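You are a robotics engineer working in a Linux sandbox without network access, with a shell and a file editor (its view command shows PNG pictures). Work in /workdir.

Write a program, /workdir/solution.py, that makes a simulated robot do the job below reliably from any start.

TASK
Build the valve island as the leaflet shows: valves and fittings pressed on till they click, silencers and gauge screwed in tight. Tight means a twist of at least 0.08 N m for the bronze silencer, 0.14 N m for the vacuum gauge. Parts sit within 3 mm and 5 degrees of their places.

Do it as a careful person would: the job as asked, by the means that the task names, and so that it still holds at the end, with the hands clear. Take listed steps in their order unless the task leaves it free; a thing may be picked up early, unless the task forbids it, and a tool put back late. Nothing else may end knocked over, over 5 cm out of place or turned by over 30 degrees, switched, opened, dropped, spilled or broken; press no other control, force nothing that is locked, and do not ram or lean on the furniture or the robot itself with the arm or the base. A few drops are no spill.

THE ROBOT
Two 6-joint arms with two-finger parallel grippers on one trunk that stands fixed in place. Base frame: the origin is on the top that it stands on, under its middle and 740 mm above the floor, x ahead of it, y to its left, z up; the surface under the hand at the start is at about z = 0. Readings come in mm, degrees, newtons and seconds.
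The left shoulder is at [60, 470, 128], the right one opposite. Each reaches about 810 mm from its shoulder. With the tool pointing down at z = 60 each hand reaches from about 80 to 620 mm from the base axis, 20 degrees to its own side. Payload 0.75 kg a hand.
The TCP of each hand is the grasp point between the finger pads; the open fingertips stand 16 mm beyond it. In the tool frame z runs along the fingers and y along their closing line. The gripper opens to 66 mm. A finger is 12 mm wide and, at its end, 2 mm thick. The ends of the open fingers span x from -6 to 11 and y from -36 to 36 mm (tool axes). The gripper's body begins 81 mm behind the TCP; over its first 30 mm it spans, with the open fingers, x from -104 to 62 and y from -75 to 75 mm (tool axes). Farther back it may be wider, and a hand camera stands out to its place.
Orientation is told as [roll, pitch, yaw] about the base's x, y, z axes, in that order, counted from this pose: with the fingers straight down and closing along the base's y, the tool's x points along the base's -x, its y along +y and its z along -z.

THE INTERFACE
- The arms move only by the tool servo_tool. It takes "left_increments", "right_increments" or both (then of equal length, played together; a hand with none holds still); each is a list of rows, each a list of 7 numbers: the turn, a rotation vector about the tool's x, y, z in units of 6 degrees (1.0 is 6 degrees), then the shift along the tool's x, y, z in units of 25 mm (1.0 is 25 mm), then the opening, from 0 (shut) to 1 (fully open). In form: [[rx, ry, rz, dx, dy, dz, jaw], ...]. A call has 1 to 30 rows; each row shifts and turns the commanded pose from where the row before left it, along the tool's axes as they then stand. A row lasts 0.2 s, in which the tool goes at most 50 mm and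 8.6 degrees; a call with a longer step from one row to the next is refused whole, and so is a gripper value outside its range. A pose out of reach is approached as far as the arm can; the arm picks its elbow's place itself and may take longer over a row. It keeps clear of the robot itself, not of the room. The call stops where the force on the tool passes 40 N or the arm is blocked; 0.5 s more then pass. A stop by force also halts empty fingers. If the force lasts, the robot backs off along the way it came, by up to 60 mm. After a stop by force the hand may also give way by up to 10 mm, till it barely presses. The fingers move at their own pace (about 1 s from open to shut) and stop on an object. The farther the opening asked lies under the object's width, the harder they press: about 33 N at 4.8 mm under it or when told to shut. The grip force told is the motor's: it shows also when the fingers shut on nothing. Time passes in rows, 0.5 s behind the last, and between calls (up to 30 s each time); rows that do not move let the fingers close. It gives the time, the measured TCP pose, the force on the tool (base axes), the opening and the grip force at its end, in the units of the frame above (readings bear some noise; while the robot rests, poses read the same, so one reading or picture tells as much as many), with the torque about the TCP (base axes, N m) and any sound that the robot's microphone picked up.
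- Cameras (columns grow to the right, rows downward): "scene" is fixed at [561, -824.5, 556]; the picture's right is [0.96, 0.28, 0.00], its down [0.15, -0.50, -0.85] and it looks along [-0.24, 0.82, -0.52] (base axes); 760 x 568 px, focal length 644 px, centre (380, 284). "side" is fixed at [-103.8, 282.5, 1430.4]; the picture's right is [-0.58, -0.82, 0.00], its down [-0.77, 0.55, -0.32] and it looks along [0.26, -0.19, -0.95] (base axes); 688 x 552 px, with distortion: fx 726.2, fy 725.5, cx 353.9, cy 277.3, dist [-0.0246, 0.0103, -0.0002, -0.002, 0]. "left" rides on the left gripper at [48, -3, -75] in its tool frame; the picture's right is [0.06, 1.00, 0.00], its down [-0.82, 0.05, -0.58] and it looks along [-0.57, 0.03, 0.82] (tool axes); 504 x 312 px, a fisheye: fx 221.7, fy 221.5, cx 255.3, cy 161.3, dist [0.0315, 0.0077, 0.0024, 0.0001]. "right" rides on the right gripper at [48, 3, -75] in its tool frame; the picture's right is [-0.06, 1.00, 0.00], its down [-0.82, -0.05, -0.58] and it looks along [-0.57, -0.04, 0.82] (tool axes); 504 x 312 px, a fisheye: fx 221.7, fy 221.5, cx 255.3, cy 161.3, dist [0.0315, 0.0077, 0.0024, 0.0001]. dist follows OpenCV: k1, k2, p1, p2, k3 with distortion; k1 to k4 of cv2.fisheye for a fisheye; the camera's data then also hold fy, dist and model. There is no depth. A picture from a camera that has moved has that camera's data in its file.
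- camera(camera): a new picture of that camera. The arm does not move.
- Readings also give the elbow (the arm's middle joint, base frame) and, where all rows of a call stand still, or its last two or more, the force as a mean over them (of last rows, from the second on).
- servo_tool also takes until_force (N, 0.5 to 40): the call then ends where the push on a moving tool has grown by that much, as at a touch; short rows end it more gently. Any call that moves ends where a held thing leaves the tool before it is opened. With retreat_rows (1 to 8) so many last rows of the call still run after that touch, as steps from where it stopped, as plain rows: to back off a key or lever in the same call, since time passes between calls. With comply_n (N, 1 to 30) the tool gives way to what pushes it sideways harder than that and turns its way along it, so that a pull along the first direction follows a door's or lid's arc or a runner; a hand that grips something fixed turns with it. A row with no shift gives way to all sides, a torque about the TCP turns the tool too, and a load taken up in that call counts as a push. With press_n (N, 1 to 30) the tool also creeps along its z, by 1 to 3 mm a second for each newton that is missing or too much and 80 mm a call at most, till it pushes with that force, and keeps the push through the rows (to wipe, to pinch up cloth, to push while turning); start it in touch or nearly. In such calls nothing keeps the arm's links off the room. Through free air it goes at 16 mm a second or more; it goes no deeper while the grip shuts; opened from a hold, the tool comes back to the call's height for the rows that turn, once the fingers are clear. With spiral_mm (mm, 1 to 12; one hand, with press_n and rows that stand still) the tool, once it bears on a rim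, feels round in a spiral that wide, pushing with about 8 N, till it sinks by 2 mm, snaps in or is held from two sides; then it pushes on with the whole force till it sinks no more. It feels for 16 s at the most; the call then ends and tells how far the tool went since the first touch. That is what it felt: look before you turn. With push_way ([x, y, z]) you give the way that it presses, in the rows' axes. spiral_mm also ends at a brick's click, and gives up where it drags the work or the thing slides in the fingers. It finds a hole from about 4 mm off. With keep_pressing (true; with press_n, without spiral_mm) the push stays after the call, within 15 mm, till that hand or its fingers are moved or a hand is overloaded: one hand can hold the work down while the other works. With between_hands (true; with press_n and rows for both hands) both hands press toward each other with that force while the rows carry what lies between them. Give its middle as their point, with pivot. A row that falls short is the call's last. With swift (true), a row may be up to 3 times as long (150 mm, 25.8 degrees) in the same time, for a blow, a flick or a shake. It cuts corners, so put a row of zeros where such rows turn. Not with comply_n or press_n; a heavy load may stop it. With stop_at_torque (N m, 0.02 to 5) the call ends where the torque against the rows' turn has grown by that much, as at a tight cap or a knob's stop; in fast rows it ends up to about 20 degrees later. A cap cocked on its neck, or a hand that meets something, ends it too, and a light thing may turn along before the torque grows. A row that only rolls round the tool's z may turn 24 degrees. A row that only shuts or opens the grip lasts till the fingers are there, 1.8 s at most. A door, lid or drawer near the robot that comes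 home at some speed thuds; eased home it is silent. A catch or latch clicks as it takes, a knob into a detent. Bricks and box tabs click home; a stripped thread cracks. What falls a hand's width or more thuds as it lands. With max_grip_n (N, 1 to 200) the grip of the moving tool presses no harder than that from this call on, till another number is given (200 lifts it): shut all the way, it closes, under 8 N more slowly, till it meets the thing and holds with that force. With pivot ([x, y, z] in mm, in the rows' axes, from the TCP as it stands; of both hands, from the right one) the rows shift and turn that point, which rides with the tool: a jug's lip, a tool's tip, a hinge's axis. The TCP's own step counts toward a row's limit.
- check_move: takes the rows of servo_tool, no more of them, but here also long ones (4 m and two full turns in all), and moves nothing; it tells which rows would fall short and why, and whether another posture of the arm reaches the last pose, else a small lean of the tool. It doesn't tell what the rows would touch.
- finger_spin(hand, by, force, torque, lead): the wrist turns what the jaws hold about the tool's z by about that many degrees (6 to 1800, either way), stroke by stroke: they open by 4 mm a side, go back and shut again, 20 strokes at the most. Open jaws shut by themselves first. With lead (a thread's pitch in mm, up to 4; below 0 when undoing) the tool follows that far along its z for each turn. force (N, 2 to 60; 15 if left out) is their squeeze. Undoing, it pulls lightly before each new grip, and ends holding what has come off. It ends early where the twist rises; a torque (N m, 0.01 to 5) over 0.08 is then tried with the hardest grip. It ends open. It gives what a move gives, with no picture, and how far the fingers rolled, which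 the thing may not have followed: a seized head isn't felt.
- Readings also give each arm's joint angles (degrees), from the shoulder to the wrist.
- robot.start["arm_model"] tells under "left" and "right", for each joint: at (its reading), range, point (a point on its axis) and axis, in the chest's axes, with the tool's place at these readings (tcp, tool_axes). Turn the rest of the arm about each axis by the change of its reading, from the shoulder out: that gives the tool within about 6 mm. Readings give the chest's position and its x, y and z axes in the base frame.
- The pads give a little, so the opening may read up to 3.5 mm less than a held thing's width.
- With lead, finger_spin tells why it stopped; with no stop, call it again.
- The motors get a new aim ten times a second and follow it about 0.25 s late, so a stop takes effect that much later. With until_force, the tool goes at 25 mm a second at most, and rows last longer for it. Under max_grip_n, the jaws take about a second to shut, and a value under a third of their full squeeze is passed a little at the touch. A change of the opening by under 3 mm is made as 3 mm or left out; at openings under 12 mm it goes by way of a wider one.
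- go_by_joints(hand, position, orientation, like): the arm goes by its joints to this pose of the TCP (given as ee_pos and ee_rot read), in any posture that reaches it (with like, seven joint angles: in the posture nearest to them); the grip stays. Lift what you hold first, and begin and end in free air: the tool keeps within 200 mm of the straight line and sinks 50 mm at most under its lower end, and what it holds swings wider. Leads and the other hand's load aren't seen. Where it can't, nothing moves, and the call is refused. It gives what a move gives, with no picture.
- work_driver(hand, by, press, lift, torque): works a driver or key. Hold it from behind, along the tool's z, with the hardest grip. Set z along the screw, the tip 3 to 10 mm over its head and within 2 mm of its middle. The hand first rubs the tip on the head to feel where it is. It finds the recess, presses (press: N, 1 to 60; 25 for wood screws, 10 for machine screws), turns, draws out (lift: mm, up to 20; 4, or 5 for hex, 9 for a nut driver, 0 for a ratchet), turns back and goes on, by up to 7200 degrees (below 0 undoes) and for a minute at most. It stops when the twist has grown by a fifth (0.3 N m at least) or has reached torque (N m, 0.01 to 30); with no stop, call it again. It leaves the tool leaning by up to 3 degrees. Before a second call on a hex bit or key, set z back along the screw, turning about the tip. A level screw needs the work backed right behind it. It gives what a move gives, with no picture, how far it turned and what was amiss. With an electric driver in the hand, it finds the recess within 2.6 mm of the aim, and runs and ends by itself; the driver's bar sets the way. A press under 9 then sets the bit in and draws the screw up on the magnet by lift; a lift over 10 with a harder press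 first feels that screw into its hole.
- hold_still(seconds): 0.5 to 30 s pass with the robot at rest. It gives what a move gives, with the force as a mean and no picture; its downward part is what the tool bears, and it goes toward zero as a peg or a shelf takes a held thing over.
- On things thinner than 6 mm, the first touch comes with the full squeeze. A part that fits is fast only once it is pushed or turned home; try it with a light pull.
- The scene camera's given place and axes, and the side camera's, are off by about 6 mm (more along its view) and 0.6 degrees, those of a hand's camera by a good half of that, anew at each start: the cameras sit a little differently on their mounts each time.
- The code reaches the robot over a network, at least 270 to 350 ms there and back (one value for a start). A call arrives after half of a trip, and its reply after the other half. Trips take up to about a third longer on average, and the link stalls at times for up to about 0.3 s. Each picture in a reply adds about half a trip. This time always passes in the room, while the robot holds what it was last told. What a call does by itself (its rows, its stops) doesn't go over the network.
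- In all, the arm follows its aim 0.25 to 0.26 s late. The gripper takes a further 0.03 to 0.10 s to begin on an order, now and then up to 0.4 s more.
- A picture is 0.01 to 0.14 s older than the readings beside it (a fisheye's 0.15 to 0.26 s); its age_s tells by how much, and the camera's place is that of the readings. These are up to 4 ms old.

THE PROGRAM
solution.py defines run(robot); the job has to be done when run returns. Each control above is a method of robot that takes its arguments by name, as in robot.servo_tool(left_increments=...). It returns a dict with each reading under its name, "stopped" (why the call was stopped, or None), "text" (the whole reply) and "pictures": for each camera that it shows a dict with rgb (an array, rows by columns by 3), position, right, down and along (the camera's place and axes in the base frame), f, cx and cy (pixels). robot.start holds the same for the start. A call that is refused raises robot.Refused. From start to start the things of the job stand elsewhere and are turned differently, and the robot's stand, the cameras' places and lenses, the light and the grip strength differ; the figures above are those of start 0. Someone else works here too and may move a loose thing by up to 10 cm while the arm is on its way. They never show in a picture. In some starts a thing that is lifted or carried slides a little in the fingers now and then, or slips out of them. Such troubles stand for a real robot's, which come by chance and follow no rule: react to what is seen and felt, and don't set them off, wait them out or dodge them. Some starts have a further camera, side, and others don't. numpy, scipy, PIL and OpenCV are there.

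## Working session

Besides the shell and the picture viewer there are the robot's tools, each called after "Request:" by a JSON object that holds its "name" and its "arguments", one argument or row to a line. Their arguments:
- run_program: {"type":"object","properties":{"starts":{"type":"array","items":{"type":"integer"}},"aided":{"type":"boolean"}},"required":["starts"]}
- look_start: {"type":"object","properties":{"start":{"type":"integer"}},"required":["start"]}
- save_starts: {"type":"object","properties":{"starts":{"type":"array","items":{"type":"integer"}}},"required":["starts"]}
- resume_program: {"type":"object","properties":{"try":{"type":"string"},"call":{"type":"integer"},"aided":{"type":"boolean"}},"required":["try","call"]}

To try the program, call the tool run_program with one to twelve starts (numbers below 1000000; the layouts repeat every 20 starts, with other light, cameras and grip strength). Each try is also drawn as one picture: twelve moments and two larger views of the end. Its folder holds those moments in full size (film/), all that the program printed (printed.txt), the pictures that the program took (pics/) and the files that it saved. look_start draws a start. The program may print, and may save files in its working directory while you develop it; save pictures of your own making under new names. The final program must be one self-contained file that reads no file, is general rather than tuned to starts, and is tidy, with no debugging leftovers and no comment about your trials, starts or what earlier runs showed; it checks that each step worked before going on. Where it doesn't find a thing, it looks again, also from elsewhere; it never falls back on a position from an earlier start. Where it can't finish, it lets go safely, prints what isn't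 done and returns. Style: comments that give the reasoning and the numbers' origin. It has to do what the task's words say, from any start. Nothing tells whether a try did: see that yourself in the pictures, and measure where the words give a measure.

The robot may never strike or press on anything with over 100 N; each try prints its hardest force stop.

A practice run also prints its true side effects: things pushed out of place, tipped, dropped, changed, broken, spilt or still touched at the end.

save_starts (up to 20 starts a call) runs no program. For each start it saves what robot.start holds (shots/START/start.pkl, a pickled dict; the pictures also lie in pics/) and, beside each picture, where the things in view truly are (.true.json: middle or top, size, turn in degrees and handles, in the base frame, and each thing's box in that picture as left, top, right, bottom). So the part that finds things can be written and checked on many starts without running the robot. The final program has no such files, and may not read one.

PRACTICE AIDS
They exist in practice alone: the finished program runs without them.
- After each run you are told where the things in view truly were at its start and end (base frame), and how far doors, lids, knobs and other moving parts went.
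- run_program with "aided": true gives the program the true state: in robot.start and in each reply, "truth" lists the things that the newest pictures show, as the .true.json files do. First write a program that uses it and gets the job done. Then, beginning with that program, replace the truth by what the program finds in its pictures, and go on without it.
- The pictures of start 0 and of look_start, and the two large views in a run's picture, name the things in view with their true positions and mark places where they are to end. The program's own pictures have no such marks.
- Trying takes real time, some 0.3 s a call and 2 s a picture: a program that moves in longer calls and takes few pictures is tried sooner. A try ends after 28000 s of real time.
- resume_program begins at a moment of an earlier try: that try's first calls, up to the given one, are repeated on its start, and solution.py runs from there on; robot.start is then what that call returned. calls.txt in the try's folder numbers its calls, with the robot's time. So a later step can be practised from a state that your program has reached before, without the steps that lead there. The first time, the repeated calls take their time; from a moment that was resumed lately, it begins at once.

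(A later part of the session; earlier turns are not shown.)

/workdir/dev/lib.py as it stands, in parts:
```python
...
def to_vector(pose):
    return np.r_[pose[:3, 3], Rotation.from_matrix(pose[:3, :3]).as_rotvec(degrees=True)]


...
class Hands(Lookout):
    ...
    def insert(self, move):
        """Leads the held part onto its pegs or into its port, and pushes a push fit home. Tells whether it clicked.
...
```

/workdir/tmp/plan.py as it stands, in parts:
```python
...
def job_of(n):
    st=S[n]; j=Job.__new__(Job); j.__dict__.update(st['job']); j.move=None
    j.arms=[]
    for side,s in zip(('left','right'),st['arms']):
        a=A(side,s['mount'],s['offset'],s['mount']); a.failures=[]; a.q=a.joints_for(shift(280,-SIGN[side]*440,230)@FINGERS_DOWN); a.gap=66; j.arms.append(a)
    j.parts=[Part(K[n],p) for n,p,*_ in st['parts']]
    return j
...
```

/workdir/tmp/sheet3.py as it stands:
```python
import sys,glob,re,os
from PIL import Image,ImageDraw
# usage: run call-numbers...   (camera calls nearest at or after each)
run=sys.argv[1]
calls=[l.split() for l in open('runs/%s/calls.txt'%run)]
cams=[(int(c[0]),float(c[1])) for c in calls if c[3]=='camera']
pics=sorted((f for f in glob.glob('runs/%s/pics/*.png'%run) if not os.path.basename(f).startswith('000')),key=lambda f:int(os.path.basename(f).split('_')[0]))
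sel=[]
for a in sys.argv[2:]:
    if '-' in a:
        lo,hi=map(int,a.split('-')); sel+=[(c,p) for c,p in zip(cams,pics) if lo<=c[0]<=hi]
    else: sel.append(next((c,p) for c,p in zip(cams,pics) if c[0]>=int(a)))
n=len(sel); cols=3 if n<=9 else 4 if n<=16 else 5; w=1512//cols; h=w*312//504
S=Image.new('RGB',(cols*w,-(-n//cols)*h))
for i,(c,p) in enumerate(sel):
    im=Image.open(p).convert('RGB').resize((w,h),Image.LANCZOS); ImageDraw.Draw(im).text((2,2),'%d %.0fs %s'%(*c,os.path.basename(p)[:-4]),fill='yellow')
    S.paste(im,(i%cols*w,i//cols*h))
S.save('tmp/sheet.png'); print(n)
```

```bash
cd /workdir && cat > tmp/s1.py <<'E'
import sys; sys.path.insert(0,'tmp')
from plan import *
print(sorted(S))
n=29 if 29 in S else 9
j=job_of(n)
print(to_vector(j.block), {k:to_vector(v)[[0,1,5]] for k,v in j.furniture.items()})
for p in j.parts: print(p.kind.name, p.middle)
print(j.walls)
E
python tmp/s1.py; python tmp/sheet3.py 032_start109 916 920 924-946; sed -n 1,120p src/b_arm.py
```

```text
[0, 4, 9, 21, 22, 23, 24, 25, 26, 27, 28, 29, 30, 31, 32, 33, 34, 36, 37, 38, 39]
[363.61 100.43   0.     0.     0.   -88.2 ] {'tote': array([ 363.07, -489.65,  -89.25]), 'right tray': array([ 352.7 , -221.78,  -89.69]), 'left tray': array([364.68, 399.44, -89.69]), 'hose tray': array([354.12, 666.92, -89.61])}
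valve seal [423.81 484.06  19.08]
valve seal [424.15 427.96  18.91]
valve seal [424.55 371.89  18.62]
valve seal [424.72 315.85  18.83]
solenoid valve [ 202.09 -240.98   15.93]
solenoid valve [ 409.59 -114.18   18.23]
solenoid valve [ 425.74 -334.79   17.19]
solenoid valve [ 412.81 -193.7    34.43]
push-in fitting [479.36 157.41   7.85]
push-in fitting [396.56 542.52   9.03]
push-in fitting [226.92 320.96   9.07]
push-in fitting [270.61 409.71  15.76]
bronze silencer [ 490.39 -204.72   14.17]
bronze silencer [ 503.61 -337.32    8.32]
vacuum gauge [ 281.22 -137.54   29.7 ]
[array([[  710., -1000.,     0.],
       [  710.,  1000.,     0.],
       [  840., -1000.,     0.],
       [  840.,  1000.,     0.],
       [  710., -1000.,   900.],
       [  710.,  1000.,   900.],
       [  840., -1000.,   900.],
       [  840.,  1000.,   900.]]), array([[-200.  ,  740.43,    0.  ],
       [-200.  , 1000.  ,    0.  ],
       [ 840.  ,  740.43,    0.  ],
       [ 840.  , 1000.  ,    0.  ],
       [-200.  ,  740.43,  900.  ],
       [-200.  , 1000.  ,  900.  ],
       [ 840.  ,  740.43,  900.  ],
       [ 840.  , 1000.  ,  900.  ]])]
13


# ---------------------------------------------------------------- the arms

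# Link lengths as robot.start["arm_model"] gives them. Its third joint is fixed and left out.
UPPER_ARM = np.array([59.55, 0.0, 300.0])
FOREARM, WRIST_TO_TCP = 300.0, 199.7
# The joints' ranges less 4 degrees, cut so that the arm is never quite stretched or folded, nor its wrist straight.
JOINT_LOW = np.array([-171.0, -100, 30, -130, 12, -171])
JOINT_HIGH = np.array([171.0, 66, 160, 130, 122, 171])
FOLDED = 150        # with the elbow bent farther, the hand may meet the arm's own foot
SIGN = {"left": -1, "right": 1}         # the left arm counts its waist and its two rolls the other way round
FULL_GAP = 66.0
FINGERTIP = np.array([3.4, 0.0, 15.3])      # in the tool's frame: the tips lie a little to the camera's side of the TCP


def shoulder_of(side):
    return np.array([60.0, -470.0 * SIGN[side], 128.0])


def links(side, q):
    """The frames of the upper arm (at the shoulder), the forearm (at the elbow), the wrist and the tool."""
    s = SIGN[side]
    upper = shift(*shoulder_of(side)) @ rot_z(s * q[0]) @ rot_y(q[1])
    fore = upper @ shift(*UPPER_ARM) @ rot_y(q[2])
    wrist = fore @ shift(z=FOREARM) @ rot_z(s * q[3])
    return upper, fore, wrist, wrist @ rot_y(q[4]) @ rot_z(s * q[5]) @ shift(z=WRIST_TO_TCP)


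def forward(side, q):
    return links(side, q)[3]


def jacobian(side, q):
    """Columns: the TCP's shift (mm) and the tool's turn (degrees) for a degree of each joint."""
    upper, fore, wrist, tool = links(side, q)
    s = SIGN[side]
    axes = np.array([[0, 0, s], upper[:3, 1], fore[:3, 1], s * wrist[:3, 2], wrist[:3, 1], s * tool[:3, 2]])
    points = np.array([f[:3, 3] for f in (upper, upper, fore, wrist, wrist, wrist)])
    return np.vstack([np.radians(np.cross(axes, tool[:3, 3] - points)).T, axes.T])


def backward(side, tools):
    """Joint angles (elbow up, wrist not flipped) for one tool pose or a stack of them; NaN where out of reach."""
    s = SIGN[side]
    wrist = tools[..., :3, 3] - WRIST_TO_TCP * tools[..., :3, 2] - shoulder_of(side)
    waist = np.arctan2(wrist[..., 1], wrist[..., 0])
    upper, crook = np.linalg.norm(UPPER_ARM), np.arctan2(UPPER_ARM[0], UPPER_ARM[2])
    cos_bend = ((wrist ** 2).sum(-1) - upper ** 2 - FOREARM ** 2) / (2 * upper * FOREARM)
    bend = np.arccos(np.where(np.abs(cos_bend) < 1, cos_bend, np.nan))
    lean = (np.arctan2(np.hypot(wrist[..., 0], wrist[..., 1]), wrist[..., 2])
            - np.arctan2(FOREARM * np.sin(bend), upper + FOREARM * cos_bend))
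    cw, sw, cp, sp = np.cos(waist), np.sin(waist), np.cos(lean + bend), np.sin(lean + bend)
    fore = np.stack([np.stack(row, -1) for row in
                     ((cw * cp, sw * cp, -sp), (-sw, cw, 0 * cw), (cw * sp, sw * sp, cp))], -2)
    m = fore @ tools[..., :3, :3]
    return np.degrees(np.stack([s * waist, lean - crook, bend + crook, s * np.arctan2(m[..., 1, 2], m[..., 0, 2]),
                                np.arccos(np.clip(m[..., 2, 2], -1, 1)),
                                s * np.arctan2(m[..., 2, 1], -m[..., 2, 0])], -1))


class Arm:
    """One arm. It keeps three things apart: the command, the motors' readings and the true joint angles.

    The true angles are the readings plus six offsets, which calibrate() finds. The readings trail the command by
    the sag and the friction of each joint; moves add that trail to the command beforehand.
    """

    def __init__(self, robot, side):
        self.robot, self.side = robot, side
        self.offset = np.zeros(6)
        self.heard = set()                      # the sounds during its calls
        self.failures = []                      # tool poses at which a grip has failed
        self.take(robot.start)
        self.jaw = min(1.0, (self.gap + 0.5) / FULL_GAP)
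        self.command = self.q.copy()
        self.way = np.zeros(6)                  # the way each joint went last
        picture = robot.start["pictures"][side]
        axes = Rotation.from_matrix(np.array([picture["right"], picture["down"], picture["along"]]).T).as_matrix()
        self.told_mount = inverse(self.tool) @ make_pose(axes, picture["position"])
        self.mount = self.finger_mount = self.told_mount        # the camera in the tool's frame

    def take(self, reply):
        """Notes a reply's readings. The joint angles come rounded to 0.1 degrees, so the pose refines them."""
        self.reply = reply
        rough = np.delete(reply[self.side + "_joint angles"], 2)
        turn = Rotation.from_euler("xyz", reply[self.side + "_ee_rot"], degrees=True).as_matrix()
        tool = forward(self.side, rough)
        miss = np.r_[reply[self.side + "_ee_pos"] - tool[:3, 3],
                     Rotation.from_matrix(turn @ FINGERS_DOWN[:3, :3] @ tool[:3, :3].T).as_rotvec(degrees=True)]
        weight = np.array([1, 1, 1, 3, 3, 3.0])
        rows = np.vstack([jacobian(self.side, rough) * weight[:, None], 3 * np.eye(6)])
        self.q = rough + np.linalg.lstsq(rows, np.r_[miss * weight, np.zeros(6)], rcond=None)[0]
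        self.gap = reply[self.side + "_finger_gap"]
        self.force = np.array(reply[self.side + "_contact_force"])
        self.heard |= set(re.findall(r"\w+", str(reply.get("heard") or "")))

    @property
    def tool(self):
        return forward(self.side, self.q + self.offset)

    def joints_for(self, tools):
        return backward(self.side, tools) - self.offset

    def trail(self, q, way):
        """Reading minus command for joints that come to rest after going the given ways (+1, -1).

        The numbers are the joints' friction and sag, measured in free air. Only the shoulder's depend on the posture,
        by the torque (N m) with which the arm's weight loads it.
        """
        upper, fore, wrist, tool = links(self.side, q)
        out = unit(np.cross(upper[:3, 1], [0, 0, 1.0]))
        elbow, hand, tcp = ((f[:3, 3] - upper[:3, 3]) @ out / 1000 for f in (fore, wrist, tool))
        load = 9.81 * (0.78 * elbow + 0.92 * hand + 0.36 * tcp)
        rising = np.array([-0.17, -0.25 + 0.07 * load, -0.2, -0.25, -0.25, -0.28])
        falling = np.array([0.17, 0.8 + 0.215 * load, 1.05, 0.25, 0.35, 0.28])
        return np.where(way > 0, rising, np.where(way < 0, falling, (rising + falling) / 2))

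    def call(self, control, **arguments):
        try:
```

View /workdir/tmp/sheet.png

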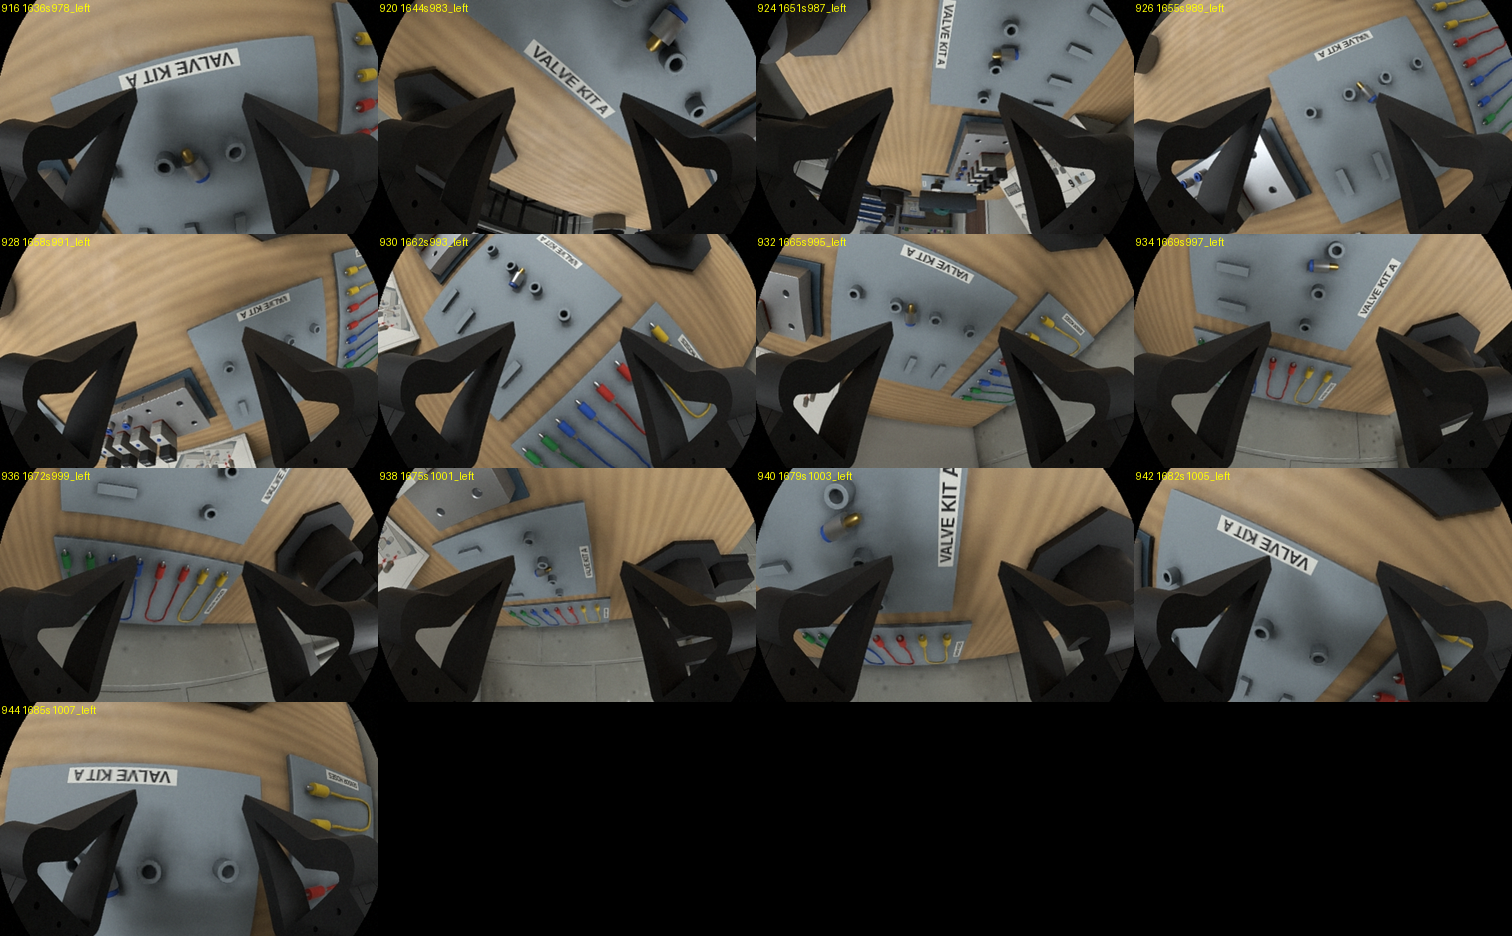

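```bash
cd /workdir && cat tmp/recal.py; echo ------; cat tmp/r1.py; echo -----; cat tmp/r3.py; echo ----; head -5 runs/032_start109/calls.txt; ls runs/032_start109/pics | head -8; cat runs/032_start109/pics/$(ls runs/032_start109/pics | grep json | sed -n 10p); cat src/f_find.py
```

```text
import sys; sys.path.insert(0,'dev')
from off import *
exec('CAL={}\n'+open('dev/cal.py').read()); lines=[]
for st,c in zip((0,12,4,9),list(CAL.values())):
    E=[e for e in load(f'007_start{st}') if e['kind']=='cam' and e['tag']=='cal']; block=from_vector(np.array(c['block'])); arms=[]; sight=[]
    for h in('left','right'):
        es=[e for e in E if e['h']==h]; a=FakeArm(h,es[0]['told']); V=[view_of(e,a) for e in es]; a.finger_mount=find_mount(V); a.offset,a.mount=np.array(c[h][0]),from_vector(np.array(c[h][1])); arms.append(a)
        for v in V:
            v.update(); p,sh,cov=fit_edges([v],BLOCK,block,(10,10,10,5,5,5),(5,4,3,2,2,1.5))
            if sh>.5: sight.append((v,inverse(v.camera)@p,cov))
    block,m=calibrate(arms,sight,block); r4=lambda v:[round(float(x),3) for x in v]
    print(st,len(sight),m.mean(),to_vector(block),[t['centre'] for t in E[0]['truth'] if t['name']=='manifold block'])
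    lines.append('CAL[%d] = %r'%(st,dict(block=r4(to_vector(block)),**{a.side:(r4(a.offset),r4(to_vector(a.mount))) for a in arms})))
open('dev/cal2.py','w').write('\n'.join(lines)+'\n')
------
import sys; sys.path.insert(0,'dev')
from off import *
L=load('030_start95')
cams=[e for e in L if e['kind']=='cam']
def vw(e):
    v=view_of(e); v.arm.grey=e['grey']; return v
V=[vw(e) for e in cams[:10]]
e=cams[9]
j=Job.__new__(Job); j.block=e['block']; j.furniture=e['furniture']; j.leaflet=[]; j.walls=[]; j.unseen=0.0
K={k.name:k for k in KINDS}
j.parts=[]
for n,p,s in e['parts']:
    q=Part(K[n],p); q.seat=s; j.parts.append(q)
part=j.parts[-1]
if __name__=='__main__':
    print(part.kind.name, part.middle)
    near=j.room(parts=[]).showing(V,part.middle,4); print([V.index(v) for v in near])
    pose,merit=j.measure(part,near); print(merit,to_vector(inverse(j.block@VALVES.seats[1])@pose))
    best=[]
    for lean in (-20,20):
        for dz in (2,5,8):
            g=j.block@VALVES.seats[1]@shift(z=dz)@rot_y(lean)
            p,m=refine(VALVES,g,near,(3,3,3,6,6,6),shift(*VALVES.middle),j.blockers(part.middle,part))
            print(lean,dz,round(m,2),round(float(colour_match(VALVES,p[None],near)[0]),2),to_vector(inverse(j.block@VALVES.seats[1])@p),apply(p,VALVES.middle)); best.append((m,p))
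    p=max(best,key=lambda b:b[0])[1]
    ims=[draw(v,[(VALVE,p)],4,110) for v in V]
    cv2.imwrite('tmp/a.png',np.vstack([np.hstack(ims[:4]),np.hstack(ims[4:8])]))
-----
import sys; sys.path.insert(0,'tmp')
from r2 import *
import copy
def edge_match(shape, poses, views, maps):
    pick = slice(None, None, len(shape.points) // 120 + 1)
    total = np.zeros(len(poses))
    for view, m in zip(views, maps):
        local = np.float32(inverse(view.camera) @ poses)
        points, tangents, a, b = (np.float32(rows[pick]) @ local[:, :3, :3].transpose(0, 2, 1) for rows in (shape.points, shape.tangents, shape.face_a, shape.face_b))
        points += local[:, None, :3, 3]
        a, b = ((points * face).sum(2) < 0 for face in (a, b))
        shown = np.where(shape.flat[pick], b, (a != b) | (a & b & shape.crease[pick]))
        pixels = view.pixels(points); along = view.pixels(points + tangents) - pixels
        way = np.round(np.arctan2(along[..., 0], -along[..., 1]) / np.pi * 8).astype(int) % 8
        pixels = (pixels + 0.5).astype(int)
        total += (shown * m[way, pixels[..., 1].clip(0, m.shape[1] - 1), pixels[..., 0].clip(0, m.shape[2] - 1)]).sum(1) / shown.sum(1).clip(1)
    return total / len(views)
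def locate2(kind, poses, views, spread, about, blockers, W, keep=14):
    maps=[edge_maps(v) for v in views]
    score=lambda p: colour_match(kind,p,views)+(W*edge_match(kind.shape,p,views,maps) if W else 0)
    poses = poses[np.argsort(-score(poses))[:keep]]
    for stage in range(8):
        tried = jostle(np.repeat(poses, 24, 0), np.minimum(spread, [3.5] * 3 + [17] * 3) * 0.75 ** stage, about)
        tried = tried.reshape(-1, 24, 4, 4)
        tried[:, 0] = poses
        scores = score(tried.reshape(-1, 4, 4)).reshape(-1, 24)
        poses = tried[np.arange(len(poses)), scores.argmax(1)][np.argsort(-scores.max(1))[:max(6,int(keep*(13 - stage)/14)) if keep==14 else max(8,int(keep*0.75**(stage+1)))]]
    fits = []
    for pose in poses:
        if all(kind.apart(pose, other) > 3 for other, _ in fits):
            fits.append(refine(kind, pose, views, np.minimum(spread, [3] * 3 + [9] * 3), about, blockers))
    return max(fits, key=lambda fit: fit[1])
COIL=shift(0,15.2,41.7)
def search2(kind, near, views, floor, blockers, W, N=2400, keep=14, s=5):
    spread = [s] * 3 + [120] * 3
    poses = jostle(np.tile(shift(*near) @ inverse(COIL), (N, 1, 1)), spread, COIL)
    return locate2(kind, poses, views, spread, COIL, blockers, W, keep)
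if __name__=='__main__':
  for a,b in CASES[int(sys.argv[1])::2]:
    j,V,T=case(a,b)
    cells=j.bench(4); cells=cells[distance(cells,j.block[:3,3])<190]
    bare=j.room(parts=[])
    known=ROBOT[1:]+j.leaflet; spotted=[b_ for p in j.parts for b_ in p.bodies]
    free=cells[j.room().height(cells)<55]
    points=np.vstack([free+np.outer(bare.floor(free)+h,UP) for h in (12,22,36,50)])
    votes=colour_votes(['black'],9,points,V,known+spotted); seeds=[]
    for _ in range(len(T)):
        seed=points[votes.argmax()]; seeds.append(seed); votes[distance(points,seed)<24]=0
    print(a,b,T)
    for seed in seeds:
        near=bare.showing(V,seed,4); out=[]
        bl=[(p.kind.shape,p.pose) for p in j.parts if p.seat is not None and p.kind is VALVES]
        for W,N,keep in ((0,2400,14),(0.5,2400,14),(1.5,2400,14),(0.5,6000,40),(1.5,6000,40)):
            t=time.time(); p,m=search2(VALVES,seed,near,0,bl,W,N,keep)
            out.append('%.2f d%.0f %.1fs'%(m,min(np.linalg.norm(apply(p,VALVES.middle)-t_) for t_,_ in T),time.time()-t))
        print('    ',seed,len(near),out,flush=True)
----
1 0.2 s camera
2 0.7 s camera
3 8.0 s go_by_joints
4 9.1 s go_by_joints
5 13.2 s servo_tool
000_left.json
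000_left.png
000_right.json
000_right.png
000_scene.json
000_scene.png
000_side.json
000_side.png
{"position": [368.5, 176.2, 227.1], "right": [-0.2518, 0.9479, -0.1948], "down": [0.9215, 0.2964, 0.2509], "along": [0.2956, -0.1163, -0.9482], "f": 221.7, "cx": 255.3, "cy": 161.3, "fy": 221.5, "dist": [0.0315, 0.0077, 0.0024, 0.0001], "model": "fisheye", "age_s": 0.213}

# ---------------------------------------------------------------- finding things by colour and outline

# Each material's mean and spread, measured against the trays' grey so that a camera's cast and gain drop out:
# warmth (blue to orange), tint (red to green), brightness (all as logarithms) and speckle.
COLOURS = {
    "tray": ((0.00, 0.00, 0.0, 0.09), (0.025, 0.015, 0.35, 0.06)),
    "wood": ((0.40, 0.00, 0.0, 0.10), (0.06, 0.02, 0.35, 0.06)),
    "white": ((0.11, -0.015, 0.2, 0.11), (0.04, 0.015, 0.5, 0.07)),
    "black": ((0.08, -0.015, -1.1, 0.14), (0.09, 0.04, 0.35, 0.08)),
    "bronze": ((0.32, -0.015, -0.3, 0.32), (0.08, 0.025, 0.4, 0.05)),
    "brass": ((0.71, 0.20, -0.5, 0.24), (0.15, 0.07, 0.45, 0.12)),
    "seal": ((0.95, -0.36, -0.45, 0.12), (0.15, 0.07, 0.3, 0.09)),
    "blue": ((-0.48, -0.12, -0.9, 0.23), (0.14, 0.06, 0.45, 0.09)),
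    "tote": ((-0.13, 0.00, -0.9, 0.10), (0.06, 0.03, 0.45, 0.07)),
}
LAYERS = list(COLOURS) + ["metal", "hole"]


def tones(view):
    logs = np.log(view.image + 6)
    grey = np.log(view.rgb.astype(np.float32).mean(2) + 6)
    speckle = cv2.medianBlur(np.abs(cv2.GaussianBlur(grey, (0, 0), 0.7) - cv2.GaussianBlur(grey, (0, 0), 2)), 5)
    mix = np.float32([[0.617, -0.787, 0], [0.170, 1.404, 1], [-0.787, -0.617, 0]])
    return np.dstack([logs @ mix, np.sqrt(speckle)])


def tray_grey(views):
    """The trays' tone in one camera. The bench's wood is the commonest warm tone, and the trays are 0.4 colder."""
    values = np.vstack([tones(view)[::3, ::3][view.free[::3, ::3]] for view in views])
    mode = np.array([0.4, 0.0, 0.0])
    for widths in ((0.12, 0.08, 0.05, 0.04), (0.04, 0.03, 0.02, 0.02)):
        for width in widths:
            weight = np.exp(-0.5 * ((values[:, :2] - mode[:2]) ** 2).sum(1) / width ** 2)
            mode = weight @ values[:, :3] / (weight.sum() + 1e-9)
        found, mode = mode, mode - [0.4, 0, 0]
    return np.r_[found, 0]


def materials(view):
    """For each of LAYERS a picture of the evidence for it, from -100 to 100; it is 0 where nothing can be seen."""
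    if view.layers is None:
        values = tones(view) - np.float32(view.arm.grey)
        # Student's distribution, whose long tails allow for shadows and highlights.
        odds = np.array([(1 + (((values - np.float32(mean)) / np.float32(spread)) ** 2).sum(2) / 8) ** -6
                         / np.prod(spread) for mean, spread in COLOURS.values()])
        chances = dict(zip(COLOURS, odds / (odds.sum(0) + 1)))
        # An overexposed pixel has lost its tone, and the sharp edges of black things pass for speckle.
        burnt = np.clip((view.image.max(2) - 236) / 12, 0, 1) * (view.image.min(2) > 205)
        chances = {name: chance * (1 - burnt) + burnt * (name == "white") for name, chance in chances.items()}
        chances["black"] += 0.7 * chances["bronze"] * np.clip(-0.8 - 2 * values[..., 2], 0, 1)
        # Bare metal mirrors what is round it, so its colour tells little; a hole's tells nothing.
        chances["metal"] = (0.5 + 0.3 * (chances["white"] + chances["bronze"])
                            - 0.2 * (chances["tray"] + chances["wood"]))
        chances["hole"] = np.full_like(chances["metal"], 0.5)
        view.layers = np.int8([np.rint(200 * cv2.GaussianBlur(chances[name], (0, 0), 0.8) - 100) * view.free
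                               for name in LAYERS])
    return view.layers


def colour_match(kind, poses, views):
    """For each pose, how well the pictures have the part's colours where it would show: from -1 to 1."""
    points, normals, layers, areas = kind.patches
    total = np.zeros(len(poses))
    for view in views:
        local = np.float32(inverse(view.camera) @ poses)
        placed = points @ local[:, :3, :3].transpose(0, 2, 1) + local[:, None, :3, 3]
        shown = np.maximum(0, -(unit(placed) * (normals @ local[:, :3, :3].transpose(0, 2, 1))).sum(2)) * areas
        pixels = (view.pixels(placed) + 0.5).astype(int)
        evidence = materials(view)
        total += (shown * evidence[layers, pixels[..., 1].clip(0, evidence.shape[1] - 1),
                                   pixels[..., 0].clip(0, evidence.shape[2] - 1)]).sum(1) / 100
    return total / max(len(views), 1) / (areas.sum() / 4)       # on average a body shows a quarter of its surface


def colour_votes(names, radius, points, views, known):
    """For each point the share of some colours within radius of it, on average over the near and steep views.

    Where one of the known bodies shows, a picture has no say.
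    """
    votes, total = np.zeros(len(points)), np.full(len(points), 0.3)
    for view in views:
        sights = points - view.camera[:3, 3]
        distance = np.linalg.norm(sights, axis=1)
        near = np.flatnonzero((distance < 340) & (sights[:, 2] < -0.6 * distance) & (sights @ view.camera[:3, 2] > 0))
        if len(near):
            free = np.float32(view.free)
            for corners in known:
                view.paint(free, corners, 0)
            pixels = view.project(points[near])
            weight = (200 / distance[near]) ** 2 * sample(free, pixels)
            colour = free * sum(np.float32(materials(view)[LAYERS.index(name)]) + 100 for name in names) / 200
            blur = radius * view.focal[0] / np.percentile(distance[near], 25)
            votes[near] += weight * sample(cv2.GaussianBlur(colour, (0, 0), blur), pixels)
            total[near] += weight
    return votes / total


def jostle(poses, spread, about):
    """Each pose moved at random by about spread, along and round the axes of about."""
    steps = np.random.default_rng(len(poses)).normal(0, spread, (len(poses), 6))
    moves = np.tile(np.eye(4), (len(poses), 1, 1))
    moves[:, :3, :3], moves[:, :3, 3] = Rotation.from_rotvec(steps[:, 3:], degrees=True).as_matrix(), steps[:, :3]
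    return poses @ about @ moves @ inverse(about)


def refine(kind, pose, views, spread, about, blockers=()):
    """A part's pose near a guess, by its edges, and that pose's merit. Above 0.7 it is sure, under 0.5 wrong.

    The merit is the share of edges found, with half of the colour match added.
    """
    fits = [fit_edges(views, kind.shape, pose @ rot_z(spin), spread, (5, 4, 3, 2, 1.5), rot_z(-spin) @ about, blockers)
            for spin in kind.spins]
    pose, share, _ = max(fits, key=lambda fit: fit[1])
    return pose, share + 0.5 * float(colour_match(kind, pose[None], views)[0])


def locate(kind, poses, views, spread, about, blockers=(), by_edges=False):
    """As refine, from many guesses. The best climb to where the colours fit, and the edges decide among them.

    With by_edges, these count in the climb too. They have more false peaks, so more guesses set out.
    """
    def score(poses):
        edges = [edge_match(kind.shape, poses, view, each) for view, each in zip(views, maps)]
        return colour_match(kind, poses, views) + 0.5 * sum(edges) / max(len(edges), 1)

    maps = [edge_maps(view) for view in views if by_edges]
    counts = (48, 36, 27, 20, 15, 11, 8, 8, 8) if by_edges else range(14, 5, -1)
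    poses = poses[np.argsort(-score(poses))[:counts[0]]]
    for stage, count in enumerate(counts[1:]):
        tried = jostle(np.repeat(poses, 24, 0), np.minimum(spread, [3.5] * 3 + [17] * 3) * 0.75 ** stage, about)
        tried = tried.reshape(-1, 24, 4, 4)
        tried[:, 0] = poses
        scores = score(tried.reshape(-1, 4, 4)).reshape(-1, 24)
        poses = tried[np.arange(len(poses)), scores.argmax(1)][np.argsort(-scores.max(1))[:count]]
    fits = []
    for pose in poses:
        if all(kind.apart(pose, other) > 3 for other, _ in fits):
            fits.append(refine(kind, pose, views, np.minimum(spread, [3] * 3 + [9] * 3), about, blockers))
    return max(fits, key=lambda fit: fit[1])


def search(kind, near, views, floor, on_block, blockers=()):
    """As locate, for a part that may be turned any way and whose sign is near a point, over a floor of some height."""
    sign = kind.signs[on_block]
    about, spread = shift(*sign.point), [3 + 0.25 * sign.radius] * 3 + [120] * 3
    unturned = shift(*near - sign.point)
    poses = jostle(np.tile(unturned, (2400, 1, 1)), spread, about)
    # Half of the guesses lie as the part would on a level floor.
    rests = np.array([shift(*near[:2], floor) @ rot_z(yaw) @ rest for rest in kind.lies for yaw in range(0, 360, 6)])
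    rests[:, :2, 3] -= (rests @ about)[:, :2, 3] - near[:2]
    poses[::2] = jostle(rests[np.arange(1200) % len(rests)], spread[:3] + [5, 5, 5], about)
    fit = locate(kind, poses, views, spread, about, blockers)
    if on_block and fit[1] < 0.7:
        # The block's glare misleads the colours, and its pegs may prop a part up at any height and slant.
        spread[2] = 12
        poses = jostle(np.tile(unturned, (7000, 1, 1)), spread, about)
        other = locate(kind, poses, views, spread, about, blockers, by_edges=True)
        if other[1] > max(fit[1], 0.65):        # false peaks reach 0.6
            return other
    return fit


def track(kind, held, view):
    """The pose of a part in the hand, in the tool's frame, and its merit.

    From where it was, the part can slide and swivel between the fingers, and a round one may be turned any way about
    its axis. It can hardly move across the fingers.
    """
    about, spread = inverse(held) @ shift(*FINGERTIP), np.array([1.5, 0.4, 1.5, 1.5, 5, 1.5])
    if kind.is_round and abs(held[1, 2]) < 0.5:
        about, spread[5] = shift(z=about[2, 3]) @ rot_z(heading(held[1, :2]) - 90), 12
    guess, wide = view.tool @ held, spread * [3, 1, 3, 1, 3, 1]
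    pose, merit = refine(kind, guess, [view], spread, about)
    # Edges are caught from 2 mm off, so slides are tried in steps of 3 mm. The colours catch a wide swivel.
    fits = [fit_edges([view], kind.shape, view.tool @ shift(x, 0, z) @ held, spread, (5, 3), about)
            for x, z, _ in grid((-9, 9), (-9, 9), 3) if 0 < np.hypot(x, z) < 10]
    fits = [refine(kind, fit[0], [view], spread, about) for fit in sorted(fits, key=lambda fit: -fit[1])[:4]]
    if max(merit, *(fit[1] for fit in fits)) < 0.7:
        fits.append(locate(kind, jostle(np.tile(guess, (1000, 1, 1)), wide, about), [view], wide, about))
    # Seen end-on, a wrong fit can be up to 0.17 better by chance, and one that leans the other way just as good.
    gains = [other_merit - merit - 0.008 * angle_between(other[:3, 2], guess[:3, 2]) for other, other_merit in fits]
    if max(gains) > 0.17:
        print("      track wide", round(merit, 2), round(fits[np.argmax(gains)][1], 2), round(kind.apart(pose, fits[np.argmax(gains)][0]), 1))  #DBG
        pose, merit = fits[np.argmax(gains)]
    return inverse(view.tool) @ pose, merit
```

```bash
cd /workdir && cat src/d_view.py
```

```text
# ---------------------------------------------------------------- pictures

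def sample(image, pixels):
    """The image at pixels of any shape, interpolated."""
    flat = np.asarray(pixels, np.float32).reshape(-1, 2)
    padded = np.pad(flat, ((0, -len(flat) % 1024 + (0 if len(flat) else 1024)), (0, 0))).reshape(-1, 1024, 2)
    values = cv2.remap(image, padded, None, cv2.INTER_LINEAR, borderMode=cv2.BORDER_REPLICATE)
    return values.reshape(-1, *image.shape[2:])[:len(flat)].reshape(*np.shape(pixels)[:-1], *image.shape[2:])


class View:
    """A hand camera's picture with the pose that it was taken from."""

    def __init__(self, picture, arm):
        self.arm, self.q, self.gap = arm, arm.q.copy(), arm.gap
        self.rgb = picture["rgb"]
        self.focal, self.centre = np.array([picture["f"], picture["fy"]]), np.array([picture["cx"], picture["cy"]])
        self.dist = picture["dist"]
        self.update()

    @property
    @lru_cache(12)
    def image(self):
        """The picture with its grain smoothed out. It takes 2 MB, so only the latest few are kept."""
        return cv2.GaussianBlur(self.rgb.astype(np.float32), (0, 0), 0.7)

    def update(self):
        """Works out the camera's pose, and where the fingers show, from the arm's newest calibration."""
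        self.tool = forward(self.arm.side, self.q + self.arm.offset)
        self.camera, self.layers = self.tool @ self.arm.mount, None
        rows, columns = np.indices(self.rgb.shape[:2])
        # The fisheye's image circle fades out beyond 246 px.
        inside = np.hypot(columns - self.centre[0], rows - self.centre[1]) < 246
        inside[[0, 1, -2, -1]] = False
        fingers = np.zeros(self.rgb.shape[:2], np.uint8)
        for part in FINGER:
            for corners in both_fingers(part, self.gap):
                self.paint(fingers, apply(self.tool, corners), 1)
        self.free = inside & (cv2.dilate(fingers, np.ones((5, 5))) == 0)

    def paint(self, canvas, corners, value):
        """Fills in where a convex body shows."""
        local = apply(inverse(self.camera), corners)
        local[:, 2] = np.maximum(local[:, 2], 2)
        rim = local[cv2.convexHull(np.float32(local[:, :2] / local[:, 2:]), returnPoints=False)[:, 0]]
        rim = rim[:, None] + (np.roll(rim, -1, 0) - rim)[:, None] * np.arange(0, 1, 0.125)[:, None]
        cv2.fillPoly(canvas, [np.int32(self.pixels(rim.reshape(-1, 3)) * 8)], value, shift=3)

    def bend(self, angle):
        square = angle * angle
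        return 1 + square * (self.dist[0] + square * (self.dist[1] + square * (self.dist[2] + square * self.dist[3])))

    def pixels(self, points):
        """Where points given in the camera's frame show."""
        radius = np.hypot(points[..., 0], points[..., 1]) + 1e-9
        angle = np.arctan2(radius, points[..., 2])
        scale = angle * self.bend(np.minimum(angle, 1.4)) / radius
        return points[..., :2] * scale[..., None] * self.focal + self.centre

    def project(self, points):
        return self.pixels(apply(inverse(self.camera), points))

    def rays(self, pixels):
        """The directions in the base frame that pixels look along."""
        flat = (np.asarray(pixels, float) - self.centre) / self.focal
        radius = np.linalg.norm(flat, axis=-1) + 1e-9
        angle = radius
        for _ in range(6):
            angle = radius / self.bend(angle)
        rays = np.concatenate([flat * (np.sin(angle) / radius)[..., None], np.cos(angle)[..., None]], -1)
        return rays @ self.camera[:3, :3].T

    def is_free(self, pixels):
        return sample(self.free * np.uint8(255), pixels) > 252

    def outline(self, shape, pose, blockers=()):
        """The shape's edge points that can be seen: their indices, pixels and outward unit normals in the picture."""
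        local = inverse(self.camera) @ pose
        shown = shape.seen_from(inverse(local)[:3, 3])
        points = shape.points[shown]
        pixels = self.pixels(apply(local, points))
        along, out = (unit(self.pixels(apply(local, points + 0.5 * way[shown])) - pixels)
                      for way in (shape.tangents, shape.face_a + shape.face_b))
        normals = np.c_[-along[:, 1], along[:, 0]]
        normals[(normals * out).sum(1) < 0] *= -1
        keep = self.is_free(pixels)
        for other, other_pose in blockers:
            to_other = inverse(other_pose)
            keep &= ~other.hides(apply(to_other @ pose, points), apply(to_other, self.camera[:3, 3]))
        return shown[keep], pixels[keep], normals[keep]

    def find_edges(self, pixels, normals, reach, speckled=False):
        """For each pixel the offset of the likeliest edge along its normal, and a weight from the edge's strength.

        On a speckled thing only such an edge counts as has calm beyond it.
        """
        steps = np.arange(-reach - 1, reach + 1.01, 0.5)
        line = pixels[:, None] + steps[:, None] * normals[:, None]
        across = np.c_[-normals[:, 1], normals[:, 0]][:, None]
        colours = sum(sample(self.image, line + k * across) for k in (-1, 0, 1)) / 3
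        # Grain grows with the root of the brightness, so edges are weighed against that.
        slope = np.linalg.norm(colours[:, 2:] - colours[:, :-2], axis=2) * 10 / np.sqrt(colours.mean(2)[:, 1:-1] + 20)
        before, here, after = slope[:, :-2], slope[:, 1:-1], slope[:, 2:]
        steps = steps[2:-2]
        merit = np.where((here >= after) & (here > before), np.minimum(here, 25 + 0.1 * here), 0)
        calm = np.ones_like(merit)
        if np.any(speckled):
            beyond = line[speckled, 2:-2] + 3.5 * normals[speckled, None]
            patch = np.array([sample(self.image, beyond + i * normals[speckled, None] + j * across[speckled])
                              for i in (-1, 1) for j in (-3, -1, 1, 3)])
            unrest = np.linalg.norm(patch.std(0), axis=-1) * 10 / np.sqrt(patch.mean((0, -1)) + 20)
            calm[speckled] = 1 / (1 + (unrest / 9) ** 4)
        merit *= calm * np.exp(-0.5 * (steps / (0.7 * reach)) ** 2)
        best = merit.argmax(1)
        a, b, c, calm = (values[np.arange(len(pixels)), best] for values in (before, here, after, calm))
        offset = steps[best] + 0.5 * np.clip(0.5 * (a - c) / np.minimum(a - 2 * b + c, -1e-6), -1, 1)
        return offset, np.where(merit.max(1) > 0, calm * np.clip((b - 3) / 12, 0, 1), 0)


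def fit_edges(views, shape, pose, spread, reaches=(6, 4, 3, 2, 1.5), about=np.eye(4), blockers=(), prior=None):
    """Moves a shape till its edges lie on those of the pictures.

    spread is how far the pose may stray from prior (or from where it starts), along and round the axes of about,
    which is a pose in the shape's frame. Returns the pose, the share of the edge points that were found within a
    pixel, and the pose's covariance.
    """
    back = inverse(about)
    pose, prior = pose @ about, (pose if prior is None else prior) @ about
    stiffness = np.diag(2 / np.array(spread, float) ** 2)
    for reach in reaches:
        found = []
        for view in views:
            shown, pixels, normals = view.outline(shape, pose @ back, blockers)
            if len(shown) >= 8:
                offset, weight = view.find_edges(pixels, normals, reach, shape.speckled[shown])
                goal = (pixels * normals).sum(1) + offset
                found.append((view, apply(back, shape.points[shown]), normals, goal, weight))
        if not found:
            return pose @ back, 0.0, np.eye(6) * 1e4

        def misses(pose):
            return np.concatenate([goal - (view.project(apply(pose, points)) * normals).sum(1)
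                                   for view, points, normals, goal, _ in found])

        weight = np.concatenate([entry[4] for entry in found])
        miss = misses(pose)
        slopes = np.stack([(miss - misses(pose @ nudge)) / 0.01 for nudge in NUDGES], 1)
        for _ in range(3):
            trust = weight / (1 + (miss / (0.25 * reach + 0.1)) ** 2)
            pose = pose @ from_vector(np.linalg.solve(
                slopes.T @ (slopes * trust[:, None]) + stiffness,
                slopes.T @ (trust * miss) - stiffness @ to_vector(inverse(prior) @ pose)))
            miss = misses(pose)
    # Edges are found to 0.3 px, but neighbouring points err alike, so each counts as if it erred by a whole pixel.
    return (pose @ back, float((weight * (np.abs(miss) < 1)).mean()),
            np.linalg.inv(slopes.T @ (slopes * trust[:, None]) + 1e-4 * np.eye(6)))


NUDGES = [from_vector(0.01 * row) for row in np.eye(6)]


def best_views(views, shape, pose, count=8):
    """The pictures that show most of a shape's edges, and from nearest."""
    def worth(view):
        points = apply(pose, shape.points[view.outline(shape, pose)[0]])
        return (1 / ((points - view.camera[:3, 3]) ** 2).sum(1)).sum()

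    return sorted(views, key=worth, reverse=True)[:count]


def edge_maps(view):
    """For eight directions, how strongly a picture changes that way near each pixel."""
    slope_x, slope_y = (cv2.Sobel(view.image, -1, *order) / 8 for order in ((1, 0), (0, 1)))
    level = np.sqrt(view.image.mean(2) + 20) / 10
    slopes = (np.linalg.norm(slope_x * np.cos(a) + slope_y * np.sin(a), axis=2) for a in np.arange(8) * np.pi / 8)
    maps = np.stack([cv2.GaussianBlur(np.minimum(slope / level, 8) * view.free, (0, 0), 2.2) for slope in slopes])
    return maps - 0.6 * maps.mean(0)        # clutter has edges every way, and so scores little


def edge_strength(maps, pixels, along):
    """What edge maps hold at some pixels for edges that run along the given ways."""
    way = np.round(np.arctan2(along[..., 0], -along[..., 1]) / np.pi * 8).astype(int) % 8
    pixels = (pixels + 0.5).astype(int)
    return maps[way, pixels[..., 1].clip(0, maps.shape[1] - 1), pixels[..., 0].clip(0, maps.shape[2] - 1)]


def edge_match(shape, poses, view, maps):
    """For each pose, the mean strength of a picture's edges where the shape's own would show."""
    some, local = slice(None, None, len(shape.points) // 120 + 1), np.float32(inverse(view.camera) @ poses)
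    points, tangents, *faces = (np.float32(rows[some]) @ local[:, :3, :3].transpose(0, 2, 1)
                                for rows in (shape.points, shape.tangents, shape.face_a, shape.face_b))
    points += local[:, None, :3, 3]
    a, b = ((points * face).sum(2) < 0 for face in faces)
    shown, pixels = np.where(shape.flat[some], b, (a != b) | (a & b & shape.crease[some])), view.pixels(points)
    return (shown * edge_strength(maps, pixels, view.pixels(points + tangents) - pixels)).sum(1) / shown.sum(1).clip(1)


def sweep(views, shape, pose, spans, spread, blockers=()):
    """Finds a big thing that stands on the bench, within spans (x, y and turn) of pose. Returns what fit_edges does.

    All places are tried in steps of 5 mm and 2 degrees, and the five where most edges show are fitted.
    """
    xs, ys, turns = (np.arange(-span, span + 0.1, step) for span, step in zip(spans, (5, 5, 2)))
    places = np.stack(np.meshgrid(xs, ys, 0, indexing="ij"), -1).reshape(-1, 3)
    scores = np.zeros((len(turns), len(places)))
    for view in views:
        maps, to_camera = edge_maps(view), inverse(view.camera)
        moves = np.float32(places @ to_camera[:3, :3].T)[:, None]
        for row, turn in zip(scores, turns):
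            local = to_camera @ turned(pose, turn)
            shown = shape.seen_from(inverse(local)[:3, 3])
            shown = shown[::len(shown) // 150 + 1]
            points = apply(local, shape.points[shown])
            along = view.pixels(points + shape.tangents[shown] @ local[:3, :3].T) - view.pixels(points)
            row += edge_strength(maps, view.pixels(np.float32(points) + moves), along).sum(1)
    scores = scores.reshape(len(turns), len(xs), len(ys))
    peaks = np.argwhere(scores == maximum_filter(scores, 3))
    guesses = [shift(xs[i], ys[j]) @ turned(pose, turns[k])
               for k, i, j in peaks[np.argsort(-scores[tuple(peaks.T)])[:5]]]
    return max((fit_edges(views, shape, guess, spread, (7, 6, 5, 4, 3, 2, 2, 1.5), blockers=blockers)
                for guess in guesses), key=lambda fit: fit[1])


def find_mount(views):
    """The camera's pose in the tool's frame, from where the fingers' dark edges show in an arm's pictures."""
    told = views[0].arm.told_mount
    points = np.vstack([np.linspace(start, end, count) for start, end, count in FINGER_EDGES])
    counts = [count for _, _, count in FINGER_EDGES]
    ahead = points + np.repeat([unit(np.subtract(end, start)) for start, end, _ in FINGER_EDGES], counts, 0)
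    outward = np.tile(np.repeat([-1, -1, 1], counts), 2) * np.repeat([1, -1], len(points))

    def edges(view, x):
        here, there = (view.pixels(apply(inverse(told @ from_vector(x)), np.vstack(both_fingers(p, view.gap))))
                       for p in (points, ahead))
        return here, unit(there - here)[:, ::-1] * [-1, 1] * outward[:, None]

    def contrast(x):
        pairs = [(view, *edges(view, x)) for view in views[:3]]
        rises = [sample(view.image, pixels + 2 * normals) - sample(view.image, pixels - 2 * normals)
                 for view, pixels, normals in pairs]
        return sum(np.minimum(rise, 40).sum() for rise in rises)

    # The camera sits within 6 mm of where it is said to.
    x = max((np.r_[dx, dy, dz, 0, 0, 0] for dx in np.arange(-6, 7) for dy in np.arange(-6, 7, 1.5)
             for dz in (-4, 0, 4)), key=contrast)
    for reach in (6, 4, 3, 2, 1.5):
        found = []
        for view in views:
            pixels, normals = edges(view, x)
            offset, weight = view.find_edges(pixels, normals, reach)
            found.append((view, normals, (pixels * normals).sum(1) + offset, weight * (pixels[:, 1] < 305)))
        x = least_squares(lambda x: np.concatenate(
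            [weight * (goal - (edges(view, x)[0] * normals).sum(1)) for view, normals, goal, weight in found]
            + [x / [20, 20, 20, 0.4, 0.4, 0.4]]), x, loss="cauchy", f_scale=0.2 * reach, xtol=1e-4).x
    return told @ from_vector(x)


def calibrate(arms, sightings, block):
    """Finds each arm's joint offsets and camera mount, and the block's place, from sightings of the block.

    sightings has for each view the block's pose in its camera's frame and that pose's covariance. The block lies level
    on the bench, which ties all to the base frame. Returns the block's pose and each sighting's miss in standard
    deviations.
    """
    def unpack(x):
        return ({arm: (x[12 * i:12 * i + 6], arm.told_mount @ from_vector(x[12 * i + 6:12 * i + 12]))
                 for i, arm in enumerate(arms)}, shift(x[-3], x[-2]) @ rot_z(x[-1]))

    # On top of a sighting's own error comes that of the readings, some 0.3 mm and 0.06 degrees at the block.
    scales = [np.linalg.inv(np.linalg.cholesky(covariance + np.diag([0.3] * 3 + [0.06] * 3) ** 2))
              for _, covariance in sightings.values()]

    def misses(x):
        state, place = unpack(x)
        return np.array([scale @ to_vector(inverse(forward(view.arm.side, view.q + state[view.arm][0])
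                                                   @ state[view.arm][1] @ seen) @ place)
                         for (view, (seen, _)), scale in zip(sightings.items(), scales)])

    def finger_misses(x):
        state, _ = unpack(x)
        offs = [shift(*-FINGERTIP) @ state[arm][1] @ inverse(arm.finger_mount) @ shift(*FINGERTIP) for arm in arms]
        return np.concatenate([to_vector(off) / [0.3, 0.15, 0.5, 0.3, 0.6, 0.3] for off in offs])

    # What the robot's description allows for: joints off by some degrees, a camera by 4 mm and 0.35 degrees.
    spread = np.tile([1.5, 1, 1, 3, 3, 3, 4, 4, 4, 0.35, 0.35, 0.35], len(arms))
    start = np.concatenate([np.r_[arm.offset, to_vector(inverse(arm.told_mount) @ arm.mount)] for arm in arms]
                           + [block[:2, 3], [heading(block[:3, 0])]])
    x = least_squares(lambda x: np.r_[misses(x).ravel(), finger_misses(x), x[:-3] / spread], start, loss="soft_l1",
                      f_scale=2.0, xtol=1e-5, ftol=1e-4).x
    state, place = unpack(x)
    for arm in arms:
        arm.offset, arm.mount = state[arm]
    return place, np.sqrt((misses(x) ** 2).mean(1))
```

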